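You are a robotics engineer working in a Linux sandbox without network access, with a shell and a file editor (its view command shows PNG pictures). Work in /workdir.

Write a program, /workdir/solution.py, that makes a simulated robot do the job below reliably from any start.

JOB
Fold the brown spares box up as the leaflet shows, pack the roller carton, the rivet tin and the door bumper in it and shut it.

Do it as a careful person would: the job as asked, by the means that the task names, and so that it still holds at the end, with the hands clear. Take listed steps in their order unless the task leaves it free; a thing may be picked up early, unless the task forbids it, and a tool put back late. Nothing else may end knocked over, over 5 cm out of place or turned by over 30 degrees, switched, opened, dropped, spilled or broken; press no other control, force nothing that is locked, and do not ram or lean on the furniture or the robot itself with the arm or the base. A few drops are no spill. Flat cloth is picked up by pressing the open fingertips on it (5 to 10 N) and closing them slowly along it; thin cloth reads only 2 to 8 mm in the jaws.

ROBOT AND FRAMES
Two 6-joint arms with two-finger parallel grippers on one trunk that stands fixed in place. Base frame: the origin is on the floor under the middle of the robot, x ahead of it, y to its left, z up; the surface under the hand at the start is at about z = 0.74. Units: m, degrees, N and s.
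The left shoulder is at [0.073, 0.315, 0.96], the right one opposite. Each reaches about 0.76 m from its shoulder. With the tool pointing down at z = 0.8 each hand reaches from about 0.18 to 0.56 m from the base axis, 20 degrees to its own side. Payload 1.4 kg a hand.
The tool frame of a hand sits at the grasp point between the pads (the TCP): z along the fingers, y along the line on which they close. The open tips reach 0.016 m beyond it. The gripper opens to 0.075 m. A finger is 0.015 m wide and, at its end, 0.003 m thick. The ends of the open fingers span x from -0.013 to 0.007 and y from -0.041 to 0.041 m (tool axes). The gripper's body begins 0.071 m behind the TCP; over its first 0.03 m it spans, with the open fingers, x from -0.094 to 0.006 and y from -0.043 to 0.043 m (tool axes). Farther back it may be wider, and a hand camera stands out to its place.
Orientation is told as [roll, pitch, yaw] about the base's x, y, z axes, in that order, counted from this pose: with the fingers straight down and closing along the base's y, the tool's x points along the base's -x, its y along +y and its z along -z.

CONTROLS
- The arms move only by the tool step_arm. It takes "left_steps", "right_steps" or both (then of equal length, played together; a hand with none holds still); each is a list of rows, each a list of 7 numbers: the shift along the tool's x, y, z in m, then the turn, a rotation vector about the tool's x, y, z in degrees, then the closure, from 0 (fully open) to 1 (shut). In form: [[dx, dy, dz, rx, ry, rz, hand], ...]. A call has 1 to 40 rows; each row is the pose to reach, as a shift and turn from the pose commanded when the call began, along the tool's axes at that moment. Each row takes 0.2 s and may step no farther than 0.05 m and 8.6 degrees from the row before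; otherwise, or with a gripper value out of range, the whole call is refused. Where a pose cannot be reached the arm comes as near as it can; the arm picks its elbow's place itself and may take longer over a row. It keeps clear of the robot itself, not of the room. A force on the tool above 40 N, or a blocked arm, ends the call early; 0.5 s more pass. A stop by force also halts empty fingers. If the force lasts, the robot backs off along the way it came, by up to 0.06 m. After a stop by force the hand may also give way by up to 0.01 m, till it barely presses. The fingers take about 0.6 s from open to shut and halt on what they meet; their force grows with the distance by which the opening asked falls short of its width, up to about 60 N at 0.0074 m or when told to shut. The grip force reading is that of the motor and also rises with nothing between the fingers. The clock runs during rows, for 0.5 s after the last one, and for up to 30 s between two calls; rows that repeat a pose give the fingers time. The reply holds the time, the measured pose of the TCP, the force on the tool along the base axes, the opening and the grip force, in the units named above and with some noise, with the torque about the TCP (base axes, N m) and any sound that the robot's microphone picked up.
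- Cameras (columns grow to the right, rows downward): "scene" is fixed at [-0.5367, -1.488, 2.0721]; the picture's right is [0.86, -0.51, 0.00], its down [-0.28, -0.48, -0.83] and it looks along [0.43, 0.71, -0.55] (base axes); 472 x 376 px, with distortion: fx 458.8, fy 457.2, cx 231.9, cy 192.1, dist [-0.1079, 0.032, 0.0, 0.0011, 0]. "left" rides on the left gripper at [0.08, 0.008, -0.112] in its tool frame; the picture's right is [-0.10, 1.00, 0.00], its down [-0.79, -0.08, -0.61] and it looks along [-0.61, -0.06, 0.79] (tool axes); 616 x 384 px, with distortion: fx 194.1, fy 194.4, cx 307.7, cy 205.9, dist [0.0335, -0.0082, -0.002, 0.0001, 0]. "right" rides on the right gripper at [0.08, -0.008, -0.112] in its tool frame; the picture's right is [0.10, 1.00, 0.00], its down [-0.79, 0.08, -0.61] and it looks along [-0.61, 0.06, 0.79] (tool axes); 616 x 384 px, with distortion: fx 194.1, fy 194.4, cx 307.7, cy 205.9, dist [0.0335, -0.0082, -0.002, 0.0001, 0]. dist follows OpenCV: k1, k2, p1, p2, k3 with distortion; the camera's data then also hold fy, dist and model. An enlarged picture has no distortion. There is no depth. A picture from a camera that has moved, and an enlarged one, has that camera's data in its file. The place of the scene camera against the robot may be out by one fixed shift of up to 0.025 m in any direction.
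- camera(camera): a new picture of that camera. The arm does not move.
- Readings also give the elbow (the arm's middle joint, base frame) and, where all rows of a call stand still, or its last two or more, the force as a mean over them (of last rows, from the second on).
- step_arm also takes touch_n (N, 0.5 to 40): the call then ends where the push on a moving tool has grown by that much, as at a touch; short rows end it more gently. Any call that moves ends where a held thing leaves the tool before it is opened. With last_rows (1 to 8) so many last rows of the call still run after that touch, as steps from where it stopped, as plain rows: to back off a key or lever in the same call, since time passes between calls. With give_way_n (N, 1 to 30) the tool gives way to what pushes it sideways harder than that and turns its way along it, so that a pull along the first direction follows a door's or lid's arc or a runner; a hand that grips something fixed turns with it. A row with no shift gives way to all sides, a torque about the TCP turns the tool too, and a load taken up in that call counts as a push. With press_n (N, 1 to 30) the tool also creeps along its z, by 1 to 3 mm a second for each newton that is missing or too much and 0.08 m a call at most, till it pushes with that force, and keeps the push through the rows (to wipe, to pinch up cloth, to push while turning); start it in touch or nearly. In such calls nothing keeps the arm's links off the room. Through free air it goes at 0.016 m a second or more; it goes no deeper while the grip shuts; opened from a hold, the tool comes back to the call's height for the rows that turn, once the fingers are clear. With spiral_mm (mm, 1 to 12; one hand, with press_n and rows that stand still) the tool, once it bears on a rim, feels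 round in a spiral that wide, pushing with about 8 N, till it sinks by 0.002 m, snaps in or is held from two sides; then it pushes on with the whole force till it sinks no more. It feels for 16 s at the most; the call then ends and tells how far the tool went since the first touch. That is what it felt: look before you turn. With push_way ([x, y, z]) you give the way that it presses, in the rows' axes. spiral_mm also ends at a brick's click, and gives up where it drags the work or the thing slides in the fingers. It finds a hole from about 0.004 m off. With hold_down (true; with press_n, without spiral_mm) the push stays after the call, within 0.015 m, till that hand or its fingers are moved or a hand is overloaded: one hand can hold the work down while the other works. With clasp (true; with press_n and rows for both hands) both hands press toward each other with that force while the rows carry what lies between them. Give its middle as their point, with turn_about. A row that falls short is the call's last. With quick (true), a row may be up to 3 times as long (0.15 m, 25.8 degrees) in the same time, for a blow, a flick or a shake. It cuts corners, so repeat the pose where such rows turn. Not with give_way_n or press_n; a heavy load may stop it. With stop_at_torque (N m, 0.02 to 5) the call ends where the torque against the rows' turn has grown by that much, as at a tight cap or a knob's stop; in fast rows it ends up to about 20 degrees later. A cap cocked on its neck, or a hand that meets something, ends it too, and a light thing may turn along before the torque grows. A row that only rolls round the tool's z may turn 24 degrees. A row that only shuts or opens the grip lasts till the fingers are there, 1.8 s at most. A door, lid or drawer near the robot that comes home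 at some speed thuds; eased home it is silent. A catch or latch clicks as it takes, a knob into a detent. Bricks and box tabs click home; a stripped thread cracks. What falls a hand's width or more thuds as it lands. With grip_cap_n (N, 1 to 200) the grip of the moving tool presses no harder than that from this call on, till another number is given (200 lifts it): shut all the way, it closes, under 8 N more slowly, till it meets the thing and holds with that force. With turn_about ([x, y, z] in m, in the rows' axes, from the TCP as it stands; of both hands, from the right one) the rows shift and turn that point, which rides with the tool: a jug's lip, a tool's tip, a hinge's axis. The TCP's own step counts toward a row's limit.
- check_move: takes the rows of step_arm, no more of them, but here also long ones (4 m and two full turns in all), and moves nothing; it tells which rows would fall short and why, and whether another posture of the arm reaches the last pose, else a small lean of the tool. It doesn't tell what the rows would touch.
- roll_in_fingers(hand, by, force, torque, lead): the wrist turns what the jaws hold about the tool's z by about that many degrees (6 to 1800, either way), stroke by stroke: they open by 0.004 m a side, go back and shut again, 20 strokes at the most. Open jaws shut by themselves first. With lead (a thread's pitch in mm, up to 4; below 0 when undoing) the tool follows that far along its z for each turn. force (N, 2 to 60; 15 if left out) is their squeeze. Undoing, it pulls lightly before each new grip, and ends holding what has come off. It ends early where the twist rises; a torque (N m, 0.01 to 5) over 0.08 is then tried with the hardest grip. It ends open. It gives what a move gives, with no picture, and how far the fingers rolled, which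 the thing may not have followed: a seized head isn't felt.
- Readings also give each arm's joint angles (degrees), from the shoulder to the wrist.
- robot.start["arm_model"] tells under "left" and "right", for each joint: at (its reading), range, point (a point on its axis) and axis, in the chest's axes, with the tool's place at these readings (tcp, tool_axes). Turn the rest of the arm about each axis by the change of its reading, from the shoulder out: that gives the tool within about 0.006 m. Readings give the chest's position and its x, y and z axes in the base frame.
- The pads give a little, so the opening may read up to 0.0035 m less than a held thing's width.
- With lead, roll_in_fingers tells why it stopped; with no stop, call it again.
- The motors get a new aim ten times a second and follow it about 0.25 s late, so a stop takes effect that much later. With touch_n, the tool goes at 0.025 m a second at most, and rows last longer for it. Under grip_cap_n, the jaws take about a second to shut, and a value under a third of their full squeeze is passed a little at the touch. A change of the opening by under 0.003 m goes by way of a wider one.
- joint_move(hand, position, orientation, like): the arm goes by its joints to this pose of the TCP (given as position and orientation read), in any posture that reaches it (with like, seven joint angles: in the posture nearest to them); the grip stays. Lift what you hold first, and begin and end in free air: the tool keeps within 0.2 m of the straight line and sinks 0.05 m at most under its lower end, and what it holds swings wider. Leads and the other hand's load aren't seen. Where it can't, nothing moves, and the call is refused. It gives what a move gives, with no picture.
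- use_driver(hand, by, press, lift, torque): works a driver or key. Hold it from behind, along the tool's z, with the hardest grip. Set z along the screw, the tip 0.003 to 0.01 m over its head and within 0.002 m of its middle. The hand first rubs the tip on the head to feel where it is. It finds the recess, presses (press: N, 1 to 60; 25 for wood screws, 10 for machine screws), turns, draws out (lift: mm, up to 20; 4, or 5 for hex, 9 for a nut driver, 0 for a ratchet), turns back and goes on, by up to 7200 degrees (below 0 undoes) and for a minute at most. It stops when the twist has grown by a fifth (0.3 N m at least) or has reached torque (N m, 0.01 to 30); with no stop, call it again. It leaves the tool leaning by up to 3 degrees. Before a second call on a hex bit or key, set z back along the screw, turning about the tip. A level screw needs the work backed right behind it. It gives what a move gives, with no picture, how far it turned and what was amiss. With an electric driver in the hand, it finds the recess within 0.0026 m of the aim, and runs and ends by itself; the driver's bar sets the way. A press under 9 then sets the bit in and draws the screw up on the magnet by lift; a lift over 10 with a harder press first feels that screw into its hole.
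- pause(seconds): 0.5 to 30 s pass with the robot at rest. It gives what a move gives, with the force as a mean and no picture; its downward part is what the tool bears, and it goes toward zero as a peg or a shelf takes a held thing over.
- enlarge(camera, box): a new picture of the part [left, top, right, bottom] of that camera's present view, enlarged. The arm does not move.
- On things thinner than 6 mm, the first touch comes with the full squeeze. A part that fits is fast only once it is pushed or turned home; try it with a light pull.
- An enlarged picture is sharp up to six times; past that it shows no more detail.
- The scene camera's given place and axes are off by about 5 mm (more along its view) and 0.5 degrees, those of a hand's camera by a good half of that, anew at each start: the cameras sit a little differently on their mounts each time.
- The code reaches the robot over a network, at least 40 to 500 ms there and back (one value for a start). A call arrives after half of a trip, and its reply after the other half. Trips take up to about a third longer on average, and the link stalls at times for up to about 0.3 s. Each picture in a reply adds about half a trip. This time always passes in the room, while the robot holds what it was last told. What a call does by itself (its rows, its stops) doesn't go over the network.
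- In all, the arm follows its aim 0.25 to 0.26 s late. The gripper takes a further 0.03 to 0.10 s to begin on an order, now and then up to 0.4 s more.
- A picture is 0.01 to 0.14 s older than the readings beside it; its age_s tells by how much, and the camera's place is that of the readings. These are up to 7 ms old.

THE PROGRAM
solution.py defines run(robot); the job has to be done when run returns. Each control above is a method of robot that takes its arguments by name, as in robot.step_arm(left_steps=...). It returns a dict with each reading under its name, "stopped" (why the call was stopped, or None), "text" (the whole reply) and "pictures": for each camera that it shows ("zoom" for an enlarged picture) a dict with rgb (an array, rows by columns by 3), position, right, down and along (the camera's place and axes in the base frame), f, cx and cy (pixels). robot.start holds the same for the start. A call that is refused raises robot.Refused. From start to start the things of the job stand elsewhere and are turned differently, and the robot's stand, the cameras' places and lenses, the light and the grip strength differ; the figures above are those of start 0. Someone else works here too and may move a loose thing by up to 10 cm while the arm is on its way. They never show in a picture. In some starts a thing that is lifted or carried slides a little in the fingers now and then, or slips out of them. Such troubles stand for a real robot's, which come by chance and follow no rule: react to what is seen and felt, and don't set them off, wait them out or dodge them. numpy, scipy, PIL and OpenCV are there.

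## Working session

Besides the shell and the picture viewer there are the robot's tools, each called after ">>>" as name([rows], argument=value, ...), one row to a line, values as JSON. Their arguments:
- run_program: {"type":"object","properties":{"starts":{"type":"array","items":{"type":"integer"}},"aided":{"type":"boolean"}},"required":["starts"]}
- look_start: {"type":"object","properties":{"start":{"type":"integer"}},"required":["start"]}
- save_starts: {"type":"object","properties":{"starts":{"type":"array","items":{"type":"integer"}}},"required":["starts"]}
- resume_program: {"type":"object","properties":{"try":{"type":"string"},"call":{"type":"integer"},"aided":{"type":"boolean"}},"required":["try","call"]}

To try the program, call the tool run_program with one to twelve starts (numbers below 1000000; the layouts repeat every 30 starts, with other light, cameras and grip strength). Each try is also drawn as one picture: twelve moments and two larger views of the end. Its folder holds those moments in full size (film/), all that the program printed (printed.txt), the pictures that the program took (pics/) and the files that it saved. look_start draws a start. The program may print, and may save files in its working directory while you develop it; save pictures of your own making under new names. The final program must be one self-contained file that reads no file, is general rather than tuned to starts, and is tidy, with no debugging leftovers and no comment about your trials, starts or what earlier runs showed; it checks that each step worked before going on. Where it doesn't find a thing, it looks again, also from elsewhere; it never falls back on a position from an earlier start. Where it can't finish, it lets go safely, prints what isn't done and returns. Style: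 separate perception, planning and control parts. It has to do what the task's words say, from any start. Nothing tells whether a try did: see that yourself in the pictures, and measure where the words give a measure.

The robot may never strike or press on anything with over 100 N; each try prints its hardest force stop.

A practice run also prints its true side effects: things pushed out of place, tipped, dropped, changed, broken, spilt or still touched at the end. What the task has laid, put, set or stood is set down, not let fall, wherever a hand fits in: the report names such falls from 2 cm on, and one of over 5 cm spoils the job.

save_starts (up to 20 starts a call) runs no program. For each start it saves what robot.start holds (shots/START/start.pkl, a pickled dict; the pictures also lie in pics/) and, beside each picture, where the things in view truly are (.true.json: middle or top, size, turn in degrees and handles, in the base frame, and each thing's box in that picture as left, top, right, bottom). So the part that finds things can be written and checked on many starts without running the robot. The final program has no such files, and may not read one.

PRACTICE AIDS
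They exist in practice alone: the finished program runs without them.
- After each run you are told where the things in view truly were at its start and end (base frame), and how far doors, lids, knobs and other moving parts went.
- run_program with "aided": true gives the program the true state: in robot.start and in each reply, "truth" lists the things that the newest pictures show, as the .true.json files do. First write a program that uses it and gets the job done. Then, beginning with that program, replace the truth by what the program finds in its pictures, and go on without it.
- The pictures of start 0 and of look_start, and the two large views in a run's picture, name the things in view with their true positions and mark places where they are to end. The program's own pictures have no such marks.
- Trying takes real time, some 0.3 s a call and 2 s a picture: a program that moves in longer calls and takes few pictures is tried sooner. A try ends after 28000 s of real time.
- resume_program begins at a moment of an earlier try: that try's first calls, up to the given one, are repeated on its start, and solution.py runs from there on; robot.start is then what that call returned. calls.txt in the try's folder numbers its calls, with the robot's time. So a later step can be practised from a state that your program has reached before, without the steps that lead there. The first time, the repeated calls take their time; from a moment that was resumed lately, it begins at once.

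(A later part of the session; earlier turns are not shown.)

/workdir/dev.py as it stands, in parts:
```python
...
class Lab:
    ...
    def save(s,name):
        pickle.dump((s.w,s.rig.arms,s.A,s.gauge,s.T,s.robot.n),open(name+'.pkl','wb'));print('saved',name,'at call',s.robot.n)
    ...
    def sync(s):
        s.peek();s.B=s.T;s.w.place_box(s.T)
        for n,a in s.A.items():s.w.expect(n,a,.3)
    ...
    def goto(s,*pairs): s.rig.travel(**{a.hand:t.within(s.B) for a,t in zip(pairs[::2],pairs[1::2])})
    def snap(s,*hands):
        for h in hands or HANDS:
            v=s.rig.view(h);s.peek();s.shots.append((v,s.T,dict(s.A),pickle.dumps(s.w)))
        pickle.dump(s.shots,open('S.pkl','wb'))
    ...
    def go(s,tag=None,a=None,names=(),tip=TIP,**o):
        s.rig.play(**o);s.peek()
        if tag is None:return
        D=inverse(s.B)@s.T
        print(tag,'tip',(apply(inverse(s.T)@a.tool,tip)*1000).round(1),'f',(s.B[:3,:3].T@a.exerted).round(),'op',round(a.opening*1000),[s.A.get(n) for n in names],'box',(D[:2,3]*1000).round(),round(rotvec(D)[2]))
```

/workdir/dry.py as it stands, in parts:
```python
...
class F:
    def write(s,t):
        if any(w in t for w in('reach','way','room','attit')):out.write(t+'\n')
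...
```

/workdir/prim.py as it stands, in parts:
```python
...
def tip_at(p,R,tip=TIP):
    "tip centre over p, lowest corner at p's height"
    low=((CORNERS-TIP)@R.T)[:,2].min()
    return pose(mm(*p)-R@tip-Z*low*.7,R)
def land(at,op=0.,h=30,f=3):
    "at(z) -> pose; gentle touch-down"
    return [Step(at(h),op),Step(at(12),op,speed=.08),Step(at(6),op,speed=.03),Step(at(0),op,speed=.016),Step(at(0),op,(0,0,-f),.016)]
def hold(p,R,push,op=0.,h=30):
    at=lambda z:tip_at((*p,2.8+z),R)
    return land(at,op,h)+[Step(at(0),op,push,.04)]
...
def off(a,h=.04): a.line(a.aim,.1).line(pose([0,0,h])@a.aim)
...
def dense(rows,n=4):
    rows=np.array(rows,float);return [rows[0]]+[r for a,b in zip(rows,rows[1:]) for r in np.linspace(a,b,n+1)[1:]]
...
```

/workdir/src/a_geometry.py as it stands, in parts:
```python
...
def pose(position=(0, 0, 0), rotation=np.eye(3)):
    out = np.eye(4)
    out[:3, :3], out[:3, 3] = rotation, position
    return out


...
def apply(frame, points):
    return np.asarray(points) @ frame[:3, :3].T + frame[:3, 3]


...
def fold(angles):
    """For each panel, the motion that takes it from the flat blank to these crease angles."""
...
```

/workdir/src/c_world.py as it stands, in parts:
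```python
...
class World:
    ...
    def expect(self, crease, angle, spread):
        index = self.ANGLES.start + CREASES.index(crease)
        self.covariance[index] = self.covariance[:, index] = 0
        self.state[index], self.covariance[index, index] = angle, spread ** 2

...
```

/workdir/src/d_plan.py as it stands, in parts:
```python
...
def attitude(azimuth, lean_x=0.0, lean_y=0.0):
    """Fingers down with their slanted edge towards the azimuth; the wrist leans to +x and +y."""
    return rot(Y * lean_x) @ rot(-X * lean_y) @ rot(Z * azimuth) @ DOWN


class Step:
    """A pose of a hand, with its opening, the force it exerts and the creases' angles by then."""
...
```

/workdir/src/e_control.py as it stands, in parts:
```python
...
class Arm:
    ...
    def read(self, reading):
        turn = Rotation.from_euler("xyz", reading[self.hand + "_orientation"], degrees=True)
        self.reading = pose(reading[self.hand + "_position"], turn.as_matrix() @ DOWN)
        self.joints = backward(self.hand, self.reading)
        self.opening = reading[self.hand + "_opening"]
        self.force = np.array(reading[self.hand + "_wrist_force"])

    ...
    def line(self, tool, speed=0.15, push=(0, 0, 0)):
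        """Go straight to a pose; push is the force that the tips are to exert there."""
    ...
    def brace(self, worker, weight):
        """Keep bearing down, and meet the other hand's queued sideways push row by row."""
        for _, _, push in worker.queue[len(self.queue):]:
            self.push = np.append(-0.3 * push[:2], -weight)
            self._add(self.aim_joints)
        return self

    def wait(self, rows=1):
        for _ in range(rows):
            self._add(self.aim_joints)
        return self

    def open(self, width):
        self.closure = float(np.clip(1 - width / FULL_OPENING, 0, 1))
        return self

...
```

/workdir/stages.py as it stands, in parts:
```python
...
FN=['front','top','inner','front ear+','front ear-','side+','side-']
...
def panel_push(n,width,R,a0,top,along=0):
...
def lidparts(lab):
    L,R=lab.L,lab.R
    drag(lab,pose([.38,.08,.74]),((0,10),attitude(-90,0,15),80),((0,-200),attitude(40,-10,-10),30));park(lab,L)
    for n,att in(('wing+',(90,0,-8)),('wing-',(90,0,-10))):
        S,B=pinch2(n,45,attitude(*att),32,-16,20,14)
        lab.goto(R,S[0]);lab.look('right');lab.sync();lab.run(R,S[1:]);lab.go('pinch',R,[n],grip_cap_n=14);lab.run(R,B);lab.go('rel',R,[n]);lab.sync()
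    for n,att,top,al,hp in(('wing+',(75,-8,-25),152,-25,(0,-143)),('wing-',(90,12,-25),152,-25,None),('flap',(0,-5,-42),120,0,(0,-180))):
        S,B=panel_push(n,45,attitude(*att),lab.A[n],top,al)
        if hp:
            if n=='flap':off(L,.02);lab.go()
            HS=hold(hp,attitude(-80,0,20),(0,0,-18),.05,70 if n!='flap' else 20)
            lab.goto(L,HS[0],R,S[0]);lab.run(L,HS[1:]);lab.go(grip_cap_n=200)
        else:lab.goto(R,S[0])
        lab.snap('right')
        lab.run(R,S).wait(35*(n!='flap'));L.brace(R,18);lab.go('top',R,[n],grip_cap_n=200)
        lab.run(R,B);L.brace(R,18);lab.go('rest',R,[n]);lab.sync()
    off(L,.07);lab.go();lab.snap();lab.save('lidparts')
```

```bash
cd /workdir && python - <<'E'
s=open('stages.py').read()
a=s.index("    for n,att,top,al,hp in(('wing+'")
s=s[:a]+'''    lab.save('pinched')
def lidpush(lab,wing=152,flap=105):
    L,R=lab.L,lab.R
    for n,att,top,al,hp,ha in(('wing+',(60,0,-30),wing,-25,(-20,-145),(-90,-15,25)),('wing-',(70,12,-35),wing,-25,(20,-145),(0,0,15)),('flap',(0,-5,-42),flap,0,(0,-185),(0,-15,15))):
        S,B=panel_push(n,45,attitude(*att),lab.A[n],top,al)
        HS=hold(hp,attitude(*ha),(0,0,-18),0,40)
        lab.goto(L,HS[0],R,S[0]);lab.run(L,HS[1:]);lab.go(grip_cap_n=200)
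        lab.run(R,S).wait(35);L.brace(R,18);lab.go('top',R,[n],grip_cap_n=200)
        lab.run(R,B);L.brace(R,18);lab.go('rest',R,[n]);lab.sync()
        off(L,.04);lab.go();lab.snap('right')
    lab.save('lidparts')
BN=['back','lid','flap','wing+','wing-','back ear+']
def on(n,y,b,l,f=0): return (apply(fold(dict(back=b,lid=l,flap=f))[n],mm(0,-y,0))/MM)[1:]
def tips(rows,x=0,n=4,speed=.07,k=1,lx=0):
    S=[]
    for y,z,lean,op,fy,fz in dense(rows,n):
        R=attitude(0,lx,lean);S.append(Step(pose(mm(x,y,z)-R@(TIP+k*Y*op*MM/2),R),op*MM,(0,fy,fz),speed))
    return S
def backup(lab):
    L,R=lab.L,lab.R;f=lab.A['flap'] or 58
    HS=hold((0,10),attitude(0,-10,15),(0,0,-14),0,70);y,z=on('flap',273+20,0,0,f)
    S=tips([(y-35,60,-45,0,0,0),(y-15,z,-45,0,0,0),(y-2,z,-45,0,1,0)]+[(*on('flap',273+22,a,9,f+8),ly,0,1.5,-a/60) for a,ly in((3,-45),(20,-40),(40,-35),(60,-30),(75,-25),(89,-20))],lx=-8)
    lab.goto(L,HS[0],R,S[0]);lab.run(L,HS[1:]);lab.go();lab.run(R,S).wait(25);lab.go('up',R,BN)
    lab.run(R,S[:15:-1]);R.line(pose([0,-.04,.03])@R.aim);lab.go('rest',R,BN);off(L,.08);lab.go();lab.sync();lab.snap();lab.save('back')
def shut(lab):
    L,R=lab.L,lab.R;b=lab.A['back'] or 48;f=lab.A['flap'] or 58
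    if not lab.robot.last['truth']:
        for n,a in(('back',b),('flap',f)):lab.w.expect(n,a,1)
    HS=land(lambda z:tip_at((0,87,z),attitude(0,-10,14)),0,80,8);p=on('lid',180,b,0)
    S=tips([(p[0]-50,p[1]-5,-62,0,0,0),(*p,-62,0,0,0),(*on('lid',180,70,3),-50,0,1.5,-1),(*on('lid',178,90,8),-45,30,3,-2),(*on('lid',176,90,28),-48,58,3.5,-3),(*on('lid',175,90,50),-50,60,3,-4)],lx=-8)
    lab.goto(L,HS[0],R,S[0]);lab.run(L,HS[1:]);lab.go();lab.run(R,S);lab.go('tilt',R,BN,TIP+Y*.03);lab.sync();lab.save('tilt')
def shut2(lab):
    L,R=lab.L,lab.R;f=lab.A['flap'] or 58;l=lab.A['lid'] or 50
    p=on('flap',273+24,lab.A['back'] or 90,l,f)
    lab.run(L,tips([(87,3,14,0,0,0),(125,60,25,0,0,0),(110,p[1]+25,35,0,0,0),(p[0]+5,p[1]+20,35,0,0,0),(*p,35,0,0,-1)],lx=-8,n=1,speed=.1));lab.go('at',L,BN)
    def lrow(l,f,F):return (*on('flap',273+24,90,l,f),45,0,-F*sin(l)+cos(l),-F*cos(l)-1.5)
    def rrow(l,F):
        a=on('lid',175,90,l);d=a-[-78,36];return (*a,-np.degrees(np.arctan2(d[1],d[0])),np.hypot(*d),F,-5)
    PL=[(*p,35,0,0,-1),lrow(54,85,4.5),lrow(58,112,8),lrow(70,110,8),lrow(78,105,7)]
    PR=[(*on('lid',175,90,50),-50,60,3,-4),rrow(54,5),rrow(58,7),rrow(70,8),rrow(78,8)]
    for k in range(len(PL)-1):
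        lab.run(L,tips(PL[k:k+2],lx=-8,n=6));lab.run(R,tips(PR[k:k+2],lx=-8,n=6));lab.go(k,L,BN)
    lab.save('tucked');y,z=PL[-1][:2]
    lab.run(L,tips([PL[-1],(y+12,z+3,45,0,0,0),(y+12,z+40,30,0,0,0),(45,z+40,25,0,0,0)],lx=-8));lab.run(R,tips([PR[-1],rrow(80,2)],lx=-8));lab.go('off',L,BN)
    lab.run(L,tips([(45,z+40,25,0,0,0),(48,56,25,0,0,-4),(48,56,25,0,0,-15)],lx=-8,n=10));lab.run(R,tips([rrow(80,2),rrow(90,3)],lx=-8,n=10));lab.go('press',L,BN)
    L.wait(40);lab.go('held',L,BN+FN[:3]);lab.save('pressed')
    lab.run(R,tips([rrow(90,3),rrow(90,0),(-70,120,-25,60,0,0)],lx=-8));lab.go('roff',L,BN);off(L,.1);lab.go('free',L,BN)
    for t in(3,10,30):lab.robot.pause(seconds=t);lab.snap('right');lab.go(t,L,BN)
'''
open('stages.py','w').write(s)
E
cat > solution.py <<'E'
import sys
sys.path.insert(0,'/workdir')
from stages import *
def run(robot):
    lab=Lab(robot,load='044_start24/inner');L,R=lab.L,lab.R
    lidparts(lab);lidpush(lab);backup(lab);shut(lab);shut2(lab)
E
BOX="pose([.38,-.065,.74],rot(Z*-5))" python dry.py
```

```text
(no output)
```

```bash
cd /workdir && cat solution.py && wc -l src/*.py *.py
```

```text
import sys
sys.path.insert(0,'/workdir')
from stages import *
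def run(robot):
    lab=Lab(robot,load='044_start24/inner');L,R=lab.L,lab.R
    lidparts(lab);lidpush(lab);backup(lab);shut(lab);shut2(lab)
  159 src/a_geometry.py
  137 src/b_arm.py
   98 src/c_vision.py
  248 src/c_world.py
  165 src/d_plan.py
  199 src/e_control.py
   52 calib0.py
   34 calib1.py
  108 dev.py
   38 dry.py
   24 exp1.py
   21 exp_front.py
   56 lib0.py
   14 mont.py
  124 prim.py
    6 solution.py
  158 stages.py
   13 survey.py
    5 t1.py
    9 t_gap.py
   14 t_start.py
 1682 total
```

```bash
cd /workdir && cat stages.py prim.py
```

```text
from prim import *
FN=['front','top','inner','front ear+','front ear-','side+','side-']
def edges(lab):
    L,R=lab.L,lab.R
    for P,H,n,w,att,top,al,d in((L,R,'inner',49.7,(0,-3,0),44,0,11),(L,R,'side-',52.5,(-90,0,10),30,30,14),(R,L,'side+',52.5,(90,0,-8),28,-30,14),(R,L,'flap',45,(0,-3,0),34,0,14)):
        if n in('inner','side+'):park(lab,H)
        S,B=pinch2(n,w,attitude(*att),top,al,20,d)
        lab.goto(P,S[0]);lab.look(P.hand);lab.sync();lab.run(P,S[1:]);lab.go('pinch',P,[n],grip_cap_n=14);lab.run(P,B);lab.go('rel',P,[n]);lab.sync();lab.snap(P.hand)
    lab.save('edges')
def sides(lab):
    L,R=lab.L,lab.R
    for s,P,H,k,RP,RH in((1,R,L,-1,(75,-8,-25),(50,-5,5)),(-1,L,R,1,(-90,12,25),(10,0,-15))):
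        n='side'+'+-'[s<0]
        HS=hold((-s*30,-65*k),attitude(*RH),(0,0,-18),.06,70)
        S,B=side_push(s,attitude(*RP),lab.A[n],140,15*k)
        lab.goto(H,HS[0],P,S[0]);lab.run(H,HS[1:]);lab.go();lab.snap(P.hand)
        lab.run(P,S).wait(35);H.brace(P,18);lab.go()
        lab.run(P,B);H.brace(P,18);lab.go('rest',P,[n]);lab.sync()
        off(H,.07);lab.go();lab.snap()
    lab.save('sides')
def ears(lab,top=135):
    L,R=lab.L,lab.R
    for e,P,H in((-1,R,L),(1,L,R)):
        HS=hold((0,-165 if e>0 else 100),attitude(e*10,-10,-e*15),(0,0,-16),0,70)
        lab.goto(H,HS[0],P,Step(lab.w.tool(P.hand,REST[P.hand]),.075).within(inverse(lab.B)));lab.run(H,HS[1:]);lab.go()
        for s,az,sl,ly in((1,-90,0,15),(-1,90,30,12)):
            n=[('front','back')[e<0]+' ear'+'+-'[s<0],'side'+'+-'[s<0]]
            S,B=ear_twist(s,e,attitude(az*e,0,ly*e),lab.A[n[1]] or 80,0,top,sl)
            lab.goto(P,S[0]);lab.snap(P.hand)
            lab.run(P,S[1:]+B);lab.go('rest',P,n,grip_cap_n=200)
            lab.sync();lab.snap(P.hand)
        off(H,.07);lab.go()
    lab.save('ears')
def lift(lab):
    L,R=lab.L,lab.R;n=FN
    HS=hold((-10,-45),attitude(0,-12,-25),(0,0,-16),0,70);RP=attitude(0,0,15);i0=lab.A['inner']+lab.A['top'];z=max(0,52*sin(i0)-8)
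    S=[Step(tip_at((0,196,35),RP)),Step(tip_at((0,196,z+6),RP)),Step(tip_at((0,196,z),RP),speed=.03),Step(tip_at((0,186,z),RP),0,(0,-3,0),.03)]
    lab.goto(R,HS[0],L,S[0]);lab.run(R,HS[1:]);lab.go();lab.run(L,S[1:])
    lab.run(L,two_tips([(186,z,15,0,-3,0),(*onp(10,12,12,47),15,0,-3,1),(*onp(30,15,15,46),18,0,-2.5,1),(*onp(55,15,15,45),22,36,-2,0),(*onp(80,16,15,45),22,36,-2,-.5)]))
    R.brace(L,16);lab.go();lab.snap('left');lab.go('up',L,n);lab.save('up')
    assert lab.A['front']>40 or not lab.robot.last['truth']
def rollin(lab):
    L,R=lab.L,lab.R;n=FN
    P=[(*onp(80,16,15,45),22,36,-2,-.5),(*onp(90,25,25,44),22,36,-2,-4),(*onp(88,42,25,42),15,36,-1,-4),(*onp(88,60,20,41),5,36,-1,-6),(*onp(88,88,6,41),-3,36,-2,-18),None,
       (*onp(88,75,25,41),-8,50,-1,-4),(*span(onp(88,75,30,40),30,80),-1,-4),(*span(onp(90,80,50,40),22),-6,-4),(*span(onp(90,85,70,39),19),-8,-4),(*span(onp(90,90,80,38),17),-8,-4),(67.8,16,0,10.2,-7,-6),(69,14,0,7,-6,-8)]
    P=[p or P[k-1] for k,p in enumerate(P)]
    for a,b in zip(P,P[1:]):
        lab.run(L,two_tips([a,b]));L.wait(30*(a==b));R.brace(L,16);lab.go(np.round(b[:4]),L,n,TIP-Y*b[3]*MM/2)
    lab.snap();L.open(.04).wait(3);off(L,.07);lab.go('rel',L,n);off(R,.07);lab.go();lab.save('inner')
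def rollin2(lab):
    L,R=lab.L,lab.R;n=FN
    def row(f,t,i,r,lean,yB,fy,F=5,fz=0):
        a=onp(f,t,i,r);s=f+t+i
        return (*a,lean,max(0,(yB-a[0])/cos(lean)),fy-F*max(sin(s),0),F*cos(s)+fz)
    P=[(*onp(80,16,15,45),22,36,-2,-.5),row(90,25,25,43,15,90,1),row(90,30,45,42,8,92,0),row(90,30,65,41,0,92,-1),row(90,30,85,41,0,86,-2),
       row(90,32,102,41,0,80,-4,5,-3),row(90,40,115,41,0,79,-5,5,-6),row(90,52,122,41,0,78,-5,5,-7)]
    P+=[(74,16,0,0,-4,-6)]*2
    for a,b in zip(P,P[1:]):
        lab.run(L,two_tips([a,b]));L.wait(20*(a==b));R.brace(L,16);lab.go(np.round(b[:4]),L,n,TIP-Y*b[3]*MM/2)
    lab.save('squeezed');lab.snap('right')
def front3(lab):
    L,R=lab.L,lab.R;n=FN
    H=[ear_hold(s,lab.A['side'+t] or 80,lab.A['back ear'+t] or 78) for s,t in((1,'+'),(-1,'-'))]
    RP=attitude(0,0,42);z=1.5
    S=[Step(tip_at((0,196,35),RP)),Step(tip_at((0,196,z+6),RP)),Step(tip_at((0,196,z),RP),speed=.03),Step(tip_at((0,183,z),RP),0,(0,-4.5,0),.03)]
    HS=hold((-10,-40),attitude(0,-12,-25),(0,0,-16),0,70);lab.goto(R,HS[0],L,S[0]);lab.run(R,HS[1:]);lab.go('hold',R,n);lab.sync();lab.run(L,S[1:]);lab.go('touch',L,n)
    def row(f,t,i,r,lean,yB,fy,F=5,fz=0):
        a=onp(f,t,i,r);s=f+t+i
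        return (*a,lean,max(0,(yB-a[0])/cos(lean)),fy-F*max(sin(s),0),F*cos(s)+fz)
    P=[(183,z+1,42,0,-4.5,0),(*onp(10,12,14,46),42,0,-4.5,1),(*onp(30,15,15,44),38,0,-3,.5),(*onp(55,15,15,43),30,36,-2,0),(*onp(70,15,15,31),25,36,-2,-2),(*onp(82,16,15,31),22,36,-2,-1),row(91,28,22,32,15,90,0),row(91,42,26,32,10,90,-.5)]
    lab.run(L,two_tips(P));R.brace(L,16);lab.go('up',L,n,TIP-Y*P[-1][3]*MM/2)
    assert lab.A['front']>40 or not lab.robot.last['truth']
    lab.save('up');lab.run(R,HS[-3:-2]+[Step(tip_at((-10,-55,70),attitude(0,-12,-25)))]+H[0][0]);lab.go('first',R,n)
    lab.run(R,H[0][1]+H[1][0][1:2]);lab.go('moved',R,n);lab.run(R,H[1][0][2:]);lab.go('hold',R,n);lab.save('held')
def frow(f,t,i,r,lean,yB,fy,F=5,fz=0):
    a=onp(f,t,i,r);s=f+t+i
    return (*a,lean,max(0,(yB-a[0])/cos(lean)),fy-F*max(sin(s),0),F*cos(s)+fz)
def wrench(lam,op,fy,fz=-7,D=29):
    w=op+1.5
    return (77.9+D*sin(lam)-w*cos(lam),54-D*cos(lam)-w*sin(lam),-lam,op,fy,fz)
def front4(lab):
    L,R=lab.L,lab.R;n=FN;row=frow
    H=ear_hold(-1,80,78)
    P=[row(91,42,26,32,10,90,-.5),row(91,66,26,33,15,92,-1.5),row(91,86,26,33,20,87,-2.5),(*span(onp(91,90,28,33),25),-4.5,-4),(*span(onp(91,90,46,33),25,77),-5,-4),(*span(onp(91,88,66,33),25,77),-3,-6)]
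    for a,b in zip(P,P[1:]):
        lab.run(L,two_tips([a,b]));R.brace(L,14);lab.go(np.round(b[:4]),L,n,TIP-Y*b[3]*MM/2)
    lab.run(R,H[1]+[H[2],Step(tip_at((-40,-170,110),attitude(0,-8,-15)),.075)]);lab.go('away',L,n,TIP-Y*b[3]*MM/2);lab.sync();lab.save('half')
def front5(lab):
    L,R=lab.L,lab.R;n=FN
    P=[(*span(onp(91,88,66,33),25,77),-3,-6),wrench(8,18,0,-9),wrench(13,13,2,-10),wrench(16,11,3,-10),wrench(22,19,2,-12)]
    for a,b in zip(P,P[1:]):
        lab.run(L,two_tips([a,b]));lab.go(np.round(b[:4]),L,n,TIP-Y*b[3]*MM/2)
    lab.run(L,two_tips([P[-1],(52,28,-10,44,0,0),(52,90,0,44,0,0)]));lab.go('rel',L,FN);lab.sync();lab.snap();lab.save('inner')
def panel_push(n,width,R,a0,top,along=0):
    P=PANELS[n];o=P.outward;base=P.pivot/MM+np.abs(P.axis)*along
    E=lambda a:(o*cos(a)+Z*sin(a),Z*cos(a)-o*sin(a))
    def at(a,back=0,up=0):
        e,t=E(a);return tip_at(base+o*back+Z*up+np.interp(a,[50,90],[width+2,width-11])*e-np.interp(a,[0,60,160],[5,4,2])*t,R)
    def f(a):
        e,t=E(a);return -np.interp(a,[20,60,90,130],[5,2.5,1.5,0])*e+np.interp(a-a0,[0,25],[0,4.2])*t
    S=[Step(at(a0,10,35)),Step(at(a0,10,8)),Step(at(a0,10),speed=.03),Step(at(a0),0,f(a0),.03)]
    for a in np.linspace(a0,top,int((top-a0)/8)+2)[1:]:S.append(Step(at(a),0,f(a),.06,{n:a}))
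    rest=max(a0,top*.57-6)
    return S,[Step(at(a),0,f(a)*(a-rest)/(top-rest),.08) for a in np.linspace(top,rest,7)[1:]]+[Step(at(rest,10)),Step(at(rest,10,40))]
def lidparts(lab):
    L,R=lab.L,lab.R
    drag(lab,pose([.38,.08,.74]),((0,10),attitude(-90,0,15),80),((0,-200),attitude(40,-10,-10),30));park(lab,L)
    for n,att in(('wing+',(90,0,-8)),('wing-',(90,0,-10))):
        S,B=pinch2(n,45,attitude(*att),32,-16,20,14)
        lab.goto(R,S[0]);lab.look('right');lab.sync();lab.run(R,S[1:]);lab.go('pinch',R,[n],grip_cap_n=14);lab.run(R,B);lab.go('rel',R,[n]);lab.sync()
    lab.save('pinched')
def lidpush(lab,wing=152,flap=105):
    L,R=lab.L,lab.R
    for n,att,top,al,hp,ha in(('wing+',(60,0,-30),wing,-25,(-20,-145),(-90,-15,25)),('wing-',(70,12,-35),wing,-25,(20,-145),(0,0,15)),('flap',(0,-5,-42),flap,0,(0,-185),(0,-15,15))):
        S,B=panel_push(n,45,attitude(*att),lab.A[n],top,al)
        HS=hold(hp,attitude(*ha),(0,0,-18),0,40)
        lab.goto(L,HS[0],R,S[0]);lab.run(L,HS[1:]);lab.go(grip_cap_n=200)
        lab.run(R,S).wait(35);L.brace(R,18);lab.go('top',R,[n],grip_cap_n=200)
        lab.run(R,B);L.brace(R,18);lab.go('rest',R,[n]);lab.sync()
        off(L,.04);lab.go();lab.snap('right')
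    lab.save('lidparts')
BN=['back','lid','flap','wing+','wing-','back ear+']
def on(n,y,b,l,f=0): return (apply(fold(dict(back=b,lid=l,flap=f))[n],mm(0,-y,0))/MM)[1:]
def tips(rows,x=0,n=4,speed=.07,k=1,lx=0):
    S=[]
    for y,z,lean,op,fy,fz in dense(rows,n):
        R=attitude(0,lx,lean);S.append(Step(pose(mm(x,y,z)-R@(TIP+k*Y*op*MM/2),R),op*MM,(0,fy,fz),speed))
    return S
def backup(lab):
    L,R=lab.L,lab.R;f=lab.A['flap'] or 58
    HS=hold((0,10),attitude(0,-10,15),(0,0,-14),0,70);y,z=on('flap',273+20,0,0,f)
    S=tips([(y-35,60,-45,0,0,0),(y-15,z,-45,0,0,0),(y-2,z,-45,0,1,0)]+[(*on('flap',273+22,a,9,f+8),ly,0,1.5,-a/60) for a,ly in((3,-45),(20,-40),(40,-35),(60,-30),(75,-25),(89,-20))],lx=-8)
    lab.goto(L,HS[0],R,S[0]);lab.run(L,HS[1:]);lab.go();lab.run(R,S).wait(25);lab.go('up',R,BN)
    lab.run(R,S[:15:-1]);R.line(pose([0,-.04,.03])@R.aim);lab.go('rest',R,BN);off(L,.08);lab.go();lab.sync();lab.snap();lab.save('back')
def shut(lab):
    L,R=lab.L,lab.R;b=lab.A['back'] or 48;f=lab.A['flap'] or 58
    if not lab.robot.last['truth']:
        for n,a in(('back',b),('flap',f)):lab.w.expect(n,a,1)
    HS=land(lambda z:tip_at((0,87,z),attitude(0,-10,14)),0,80,8);p=on('lid',180,b,0)
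    S=tips([(p[0]-50,p[1]-5,-62,0,0,0),(*p,-62,0,0,0),(*on('lid',180,70,3),-50,0,1.5,-1),(*on('lid',178,90,8),-45,30,3,-2),(*on('lid',176,90,28),-48,58,3.5,-3),(*on('lid',175,90,50),-50,60,3,-4)],lx=-8)
    lab.goto(L,HS[0],R,S[0]);lab.run(L,HS[1:]);lab.go();lab.run(R,S);lab.go('tilt',R,BN,TIP+Y*.03);lab.sync();lab.save('tilt')
def shut2(lab):
    L,R=lab.L,lab.R;f=lab.A['flap'] or 58;l=lab.A['lid'] or 50
    p=on('flap',273+24,lab.A['back'] or 90,l,f)
    lab.run(L,tips([(87,3,14,0,0,0),(125,60,25,0,0,0),(110,p[1]+25,35,0,0,0),(p[0]+5,p[1]+20,35,0,0,0),(*p,35,0,0,-1)],lx=-8,n=1,speed=.1));lab.go('at',L,BN)
    def lrow(l,f,F):return (*on('flap',273+24,90,l,f),45,0,-F*sin(l)+cos(l),-F*cos(l)-1.5)
    def rrow(l,F):
        a=on('lid',175,90,l);d=a-[-78,36];return (*a,-np.degrees(np.arctan2(d[1],d[0])),np.hypot(*d),F,-5)
    PL=[(*p,35,0,0,-1),lrow(54,85,4.5),lrow(58,112,8),lrow(70,110,8),lrow(78,105,7)]
    PR=[(*on('lid',175,90,50),-50,60,3,-4),rrow(54,5),rrow(58,7),rrow(70,8),rrow(78,8)]
    for k in range(len(PL)-1):
        lab.run(L,tips(PL[k:k+2],lx=-8,n=6));lab.run(R,tips(PR[k:k+2],lx=-8,n=6));lab.go(k,L,BN)
    lab.save('tucked');y,z=PL[-1][:2]
    lab.run(L,tips([PL[-1],(y+12,z+3,45,0,0,0),(y+12,z+40,30,0,0,0),(45,z+40,25,0,0,0)],lx=-8));lab.run(R,tips([PR[-1],rrow(80,2)],lx=-8));lab.go('off',L,BN)
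    lab.run(L,tips([(45,z+40,25,0,0,0),(48,56,25,0,0,-4),(48,56,25,0,0,-15)],lx=-8,n=10));lab.run(R,tips([rrow(80,2),rrow(90,3)],lx=-8,n=10));lab.go('press',L,BN)
    L.wait(40);lab.go('held',L,BN+FN[:3]);lab.save('pressed')
    lab.run(R,tips([rrow(90,3),rrow(90,0),(-70,120,-25,60,0,0)],lx=-8));lab.go('roff',L,BN);off(L,.1);lab.go('free',L,BN)
    for t in(3,10,30):lab.robot.pause(seconds=t);lab.snap('right');lab.go(t,L,BN)
from dev import *
CORNERS=np.array([mm(x,y,16) for x in(6,-5) for y in(-2,2)])
def tip_at(p,R,tip=TIP):
    "tip centre over p, lowest corner at p's height"
    low=((CORNERS-TIP)@R.T)[:,2].min()
    return pose(mm(*p)-R@tip-Z*low*.7,R)
def land(at,op=0.,h=30,f=3):
    "at(z) -> pose; gentle touch-down"
    return [Step(at(h),op),Step(at(12),op,speed=.08),Step(at(6),op,speed=.03),Step(at(0),op,speed=.016),Step(at(0),op,(0,0,-f),.016)]
def hold(p,R,push,op=0.,h=30):
    at=lambda z:tip_at((*p,2.8+z),R)
    return land(at,op,h)+[Step(at(0),op,push,.04)]
def side_fold(s,R,top,y=0,N=10,Ft=3.3):
    n='side'+'+-'[s<0];S=[Step(tip_at((s*153,y,25),R)),Step(tip_at((s*153,y,6),R)),Step(tip_at((s*150,y,0.3),R),speed=.02),Step(tip_at((s*146,y,0),R),0,(-s*N,0,-1),.02)]
    for a in [*range(8,int(top)-3,8),top]:
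        r=np.interp(a,[50,90],[54.5,44]);rad=np.interp(a,[20,60,90],[N,2,0]);o=np.interp(a,[0,60],[1.4,4])
        e=np.array([s*cos(a),0,sin(a)]);t=np.array([-s*sin(a),0,cos(a)])
        S.append(Step(tip_at(np.array([s*91.5,y,1.4])+r*e-o*t,R),0,-rad*e+Ft*t,.05,{n:a}))
    return S
def drag(lab,goal,l=((0,95),attitude(-60,-10,10),30),r=((0,-170),attitude(40,-10,-10),30)):
    L,R=lab.L,lab.R
    H=[(a,hold(*q[:2],(0,0,-6),.06,q[2])) for a,q in((L,l),(R,r))]
    lab.goto(L,H[0][1][0],R,H[1][1][0])
    for a,S in H:lab.run(a,S[1:])
    lab.go();aim=lab.B;lab.mockT=goal
    for it in range(3):
        aim=goal@inverse(lab.B)@aim
        for a,S in H:a.follow([S[-1].within(aim)])
        lab.go();lab.sync();print('drag',lab.B[:2,3]*1000,rotvec(lab.B)[2].round(1))
        if np.linalg.norm((lab.B-goal)[:2,3])<.006:break
    for (a,S),q in zip(H,(l,r)):a.line(a.tool,.1).line(pose([0,0,q[2]*MM])@a.aim)
    lab.go();lab.sync()
def off(a,h=.04): a.line(a.aim,.1).line(pose([0,0,h])@a.aim)
def side_push(s,R,a0,top,y=0):
    n='side'+'+-'[s<0]
    def at(a,back=0,up=0):
        r=np.interp(a,[50,90],[54.5,42]);o=np.interp(a,[0,60,160],[5,4,2])
        e=np.array([s*cos(a),0,sin(a)]);t=np.array([-s*sin(a),0,cos(a)])
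        return tip_at(np.array([s*(91.5+back),y,1.4+up])+r*e-o*t,R)
    def f(a):
        e=np.array([s*cos(a),0,sin(a)]);t=np.array([-s*sin(a),0,cos(a)])
        return -np.interp(a,[20,60,90,130],[4,2,1.5,0])*e+np.interp(a-a0,[0,25],[0,3.6])*t
    S=[Step(at(a0,10,35)),Step(at(a0,10,8)),Step(at(a0,10),speed=.03),Step(at(a0),0,f(a0),.03)]
    for a in np.linspace(a0,top,int((top-a0)/8)+2)[1:]:S.append(Step(at(a),0,f(a),.06,{n:a}))
    rest=max(a0,top*.57-6)
    B=[Step(at(a),0,f(a)*(a-rest)/(top-rest),.08) for a in np.linspace(top,rest,7)[1:]]+[Step(at(rest,10)),Step(at(rest,10,40))]
    return S,B
def pinch_steps(s,R,top,y=30,down=22):
    n='side'+'+-'[s<0];inner=76
    def P(ang,w=None,z=0):
        e=np.array([91.5+52.5*cos(ang)-inner,52.5*sin(ang)-2.8]);t=np.degrees(np.arctan2(e[1],e[0]));w=w or np.hypot(*e)
        return tip_at((s*(inner+w/2*cos(t)),y,2.8+w/2*sin(t)+z),rot(Y*-s*t)@R)
    F=lambda a:(0,0,-np.interp(a,[0,30],[down,10]))
    S=land(lambda z:P(0,75,z),.075)+[Step(P(0,75),.075,F(0),.04)]+[Step(P(0),0,F(0),.03)]*5
    S+=[Step(P(a),0,F(a),.05,{n:a}) for a in np.linspace(0,top,8)[1:]]
    F=F(30)
    return S,[Step(P(top*.8),0,F),Step(P(top*.6),0,F),Step(P(top*.5),.075,F)]+[Step(P(top*.4,75),.075,F)]*2+[Step(P(top*.4,75,2),.075,speed=.08),Step(P(top*.4,75,50),.075)]
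def ear_steps(s,e,R,top,z=24):
    "s: side, e: +1 front / -1 back. D inward from the wall, v outward along y from the hinge; finger A's pad at D"
    n=('front','back')[e<0]+' ear'+'+-'[s<0]
    def st(D,v,op,a=0,up=0,speed=.07,f=0):
        return Step(tip_at((s*(91.5-D+op/2),e*(73+v),z+up),R),op*MM,f*np.array([-s*cos(a),-e*sin(a),0]),speed,{n:a})
    S=[st(-25,48,0,up=55),st(-25,48,0),st(-6,48,0)]
    for a in range(15,121,15):S.append(st(40*sin(a)-5*cos(a),40*cos(a)+12,np.interp(a,[15,75],[0,56]),a,f=1.2))
    D=60*sin(top)+1.4;v=60*cos(top)+8
    S+=[st(D+4,-25,50,130),st(D,v,D+1.4,top),st(D,v,D+1.4,top),st(D,v,D+1.4,top)]
    B=[st(D+4,-25,56,130)]+[st(40*sin(a),40*cos(a)+12,56,a) for a in(120,100,80,65)]+[st(36,29,56,65,55)]
    return S,B
def park(lab,a): lab.rig.travel(**{a.hand:Step(lab.w.tool(a.hand,REST[a.hand]),.075)})
def ear_twist(s,e,R,side0,a0,top,slack=0,lag=0,side=80):
    "R: attitude with closing axis along x for an upright side and a straight ear; the hand starts turned by slack"
    n=('front','back')[e<0]+' ear'+'+-'[s<0];m='side'+'+-'[s<0]
    def st(sd,a,op,up=0,speed=.08):
        A={n:a,m:sd};p=apply(fold(A)[n],mm(s*(91.5+27+up),e*(73+40),1.4))
        return Step(tip_at(p/MM,rot(Y*s*(90-side))@rot(Z*s*e*np.clip(a,slack,top-lag))@R),op*MM,speed=speed,angles=A)
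    S=[st(side0,a0,45,50),st(side0,a0,45)]
    for a in np.linspace(a0,top,int((top-a0)/7)+2):S.append(st(np.interp(a-a0,[0,20],[side0,side]),a,1.5+.6*max(0,slack-a,a-top+lag)))
    rest=.61*top-6;S+=S[-1:]*25
    B=[st(side,a,1.5+.55*max(0,a-top+lag)) for a in np.linspace(top,rest,6)]+[st(side0,rest,30)]*2+[st(side0,rest,30,50)]
    return S,B
def strip(R,path,contact,x=0):
    "push the front strip: path rows (front,top,inner,y on the inner panel,radial N,normal N)"
    S=[]
    for f,t,i,y,N,Ft in path:
        A=dict(front=f,top=t,inner=i);F=fold(A)['inner']
        S.append(Step(tip_at(apply(F,mm(x,y,contact))/MM,R),0,F[:3,:3]@[0,-N,Ft],.06,A))
    return S
def dense(rows,n=4):
    rows=np.array(rows,float);return [rows[0]]+[r for a,b in zip(rows,rows[1:]) for r in np.linspace(a,b,n+1)[1:]]
def roll(path,az=0,x=0,lx=0):
    "rows: front, top, inner, contact y on the flat inner panel, force along, force normal, lean, opening (<0: hug the front wall)"
    S=[]
    for f,t,i,y,N,Ft,lean,op,hug in path:
        A=dict(front=f,top=t,inner=i);F=fold(A)['inner'];R=attitude(az,lx,lean)
        p=apply(F,mm(x,y,0))/MM+[0,2*max(0,sin(f+t+i)),0]
        op=min(op,(78+hug-p[1])/cos(lean)) if hug<90 else op
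        S.append(Step(pose(p*MM-R@(TIP-Y*op*MM/2),R),op*MM,F[:3,:3]@[0,-N,Ft],.05,A))
    return S
def pinch2(n,width,R,top,along=0,down=21,d=15):
    P=PANELS[n];o=P.outward;base=P.pivot/MM*[1,1,0]+np.abs(P.axis)*along
    def T(ang,w=None,z=0):
        e=np.array([d+width*cos(ang),width*sin(ang)-2.8]);t=np.degrees(np.arctan2(e[1],e[0]));w=w or np.hypot(*e)
        return tip_at(base+o*(w/2*cos(t)-d)+Z*(2.8+w/2*sin(t)+z),rot(P.axis*t)@R)
    F=(0,0,-down);w=d+width+9;op=w*MM
    S=land(lambda z:T(0,w,z),op)+[Step(T(0,w),op,F,.04)]+[Step(T(0),0,F,.03)]*5
    S+=[Step(T(a),0,F,.05,{n:a}) for a in np.linspace(0,top,8)[1:]];S+=S[-1:]*10
    return S,[Step(T(top,w),op,F,.03)]*2+[Step(T(top,w,2),op,speed=.08),Step(T(top,w,20),op),Step(T(top*.3,w,50),op)]
def two_tips(rows,x=0,n=4,speed=.05):
    "rows: yA,zA,lean,opening,fy,fz"
    S=[]
    for y,z,lean,op,fy,fz in dense(rows,n)[1:]:
        R=attitude(0,0,lean);S.append(Step(pose(mm(x,y,z)-R@(TIP-Y*op*MM/2),R),op*MM,(0,fy,fz),speed))
    return S
def onp(f,t,i,r):
    return tuple((apply(fold(dict(front=f,top=t,inner=i))['inner'],mm(0,136.3+r,0))/MM+[0,2*max(0,sin(f+t+i)),0])[1:])
def span(a,zB,yB=78):
    d=np.array([yB-a[0],a[1]-zB]);return (*a,np.degrees(np.arctan2(d[1],d[0])),np.hypot(*d))
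def ear_hold(s,side0,ear,down=14,lx=-8):
    n='back ear'+'+-'[s<0];m='side'+'+-'[s<0]
    def st(sd,a,op,up=0,f=0,speed=.08):
        A={n:a,m:sd};p=apply(fold(A)[n],mm(s*(91.5+28),-(73+42),1.4))/MM+Z*up
        return Step(tip_at(p,rot(Y*s*(86-sd))@attitude(s*(90-a),lx,0)),op*MM,(0,0,-f),speed,A)
    S=[st(side0,ear,30,50),st(side0,ear,30,speed=.15)]+[st(side0,ear,0)]*4+[st(92,ear,0,0,5,.03),st(92,ear,0,0,down,.05)]
    return S,[st(92,ear,0,0,2,.1),st(92,ear,30),st(92,ear,30,5)],st(92,ear,30,60)
```

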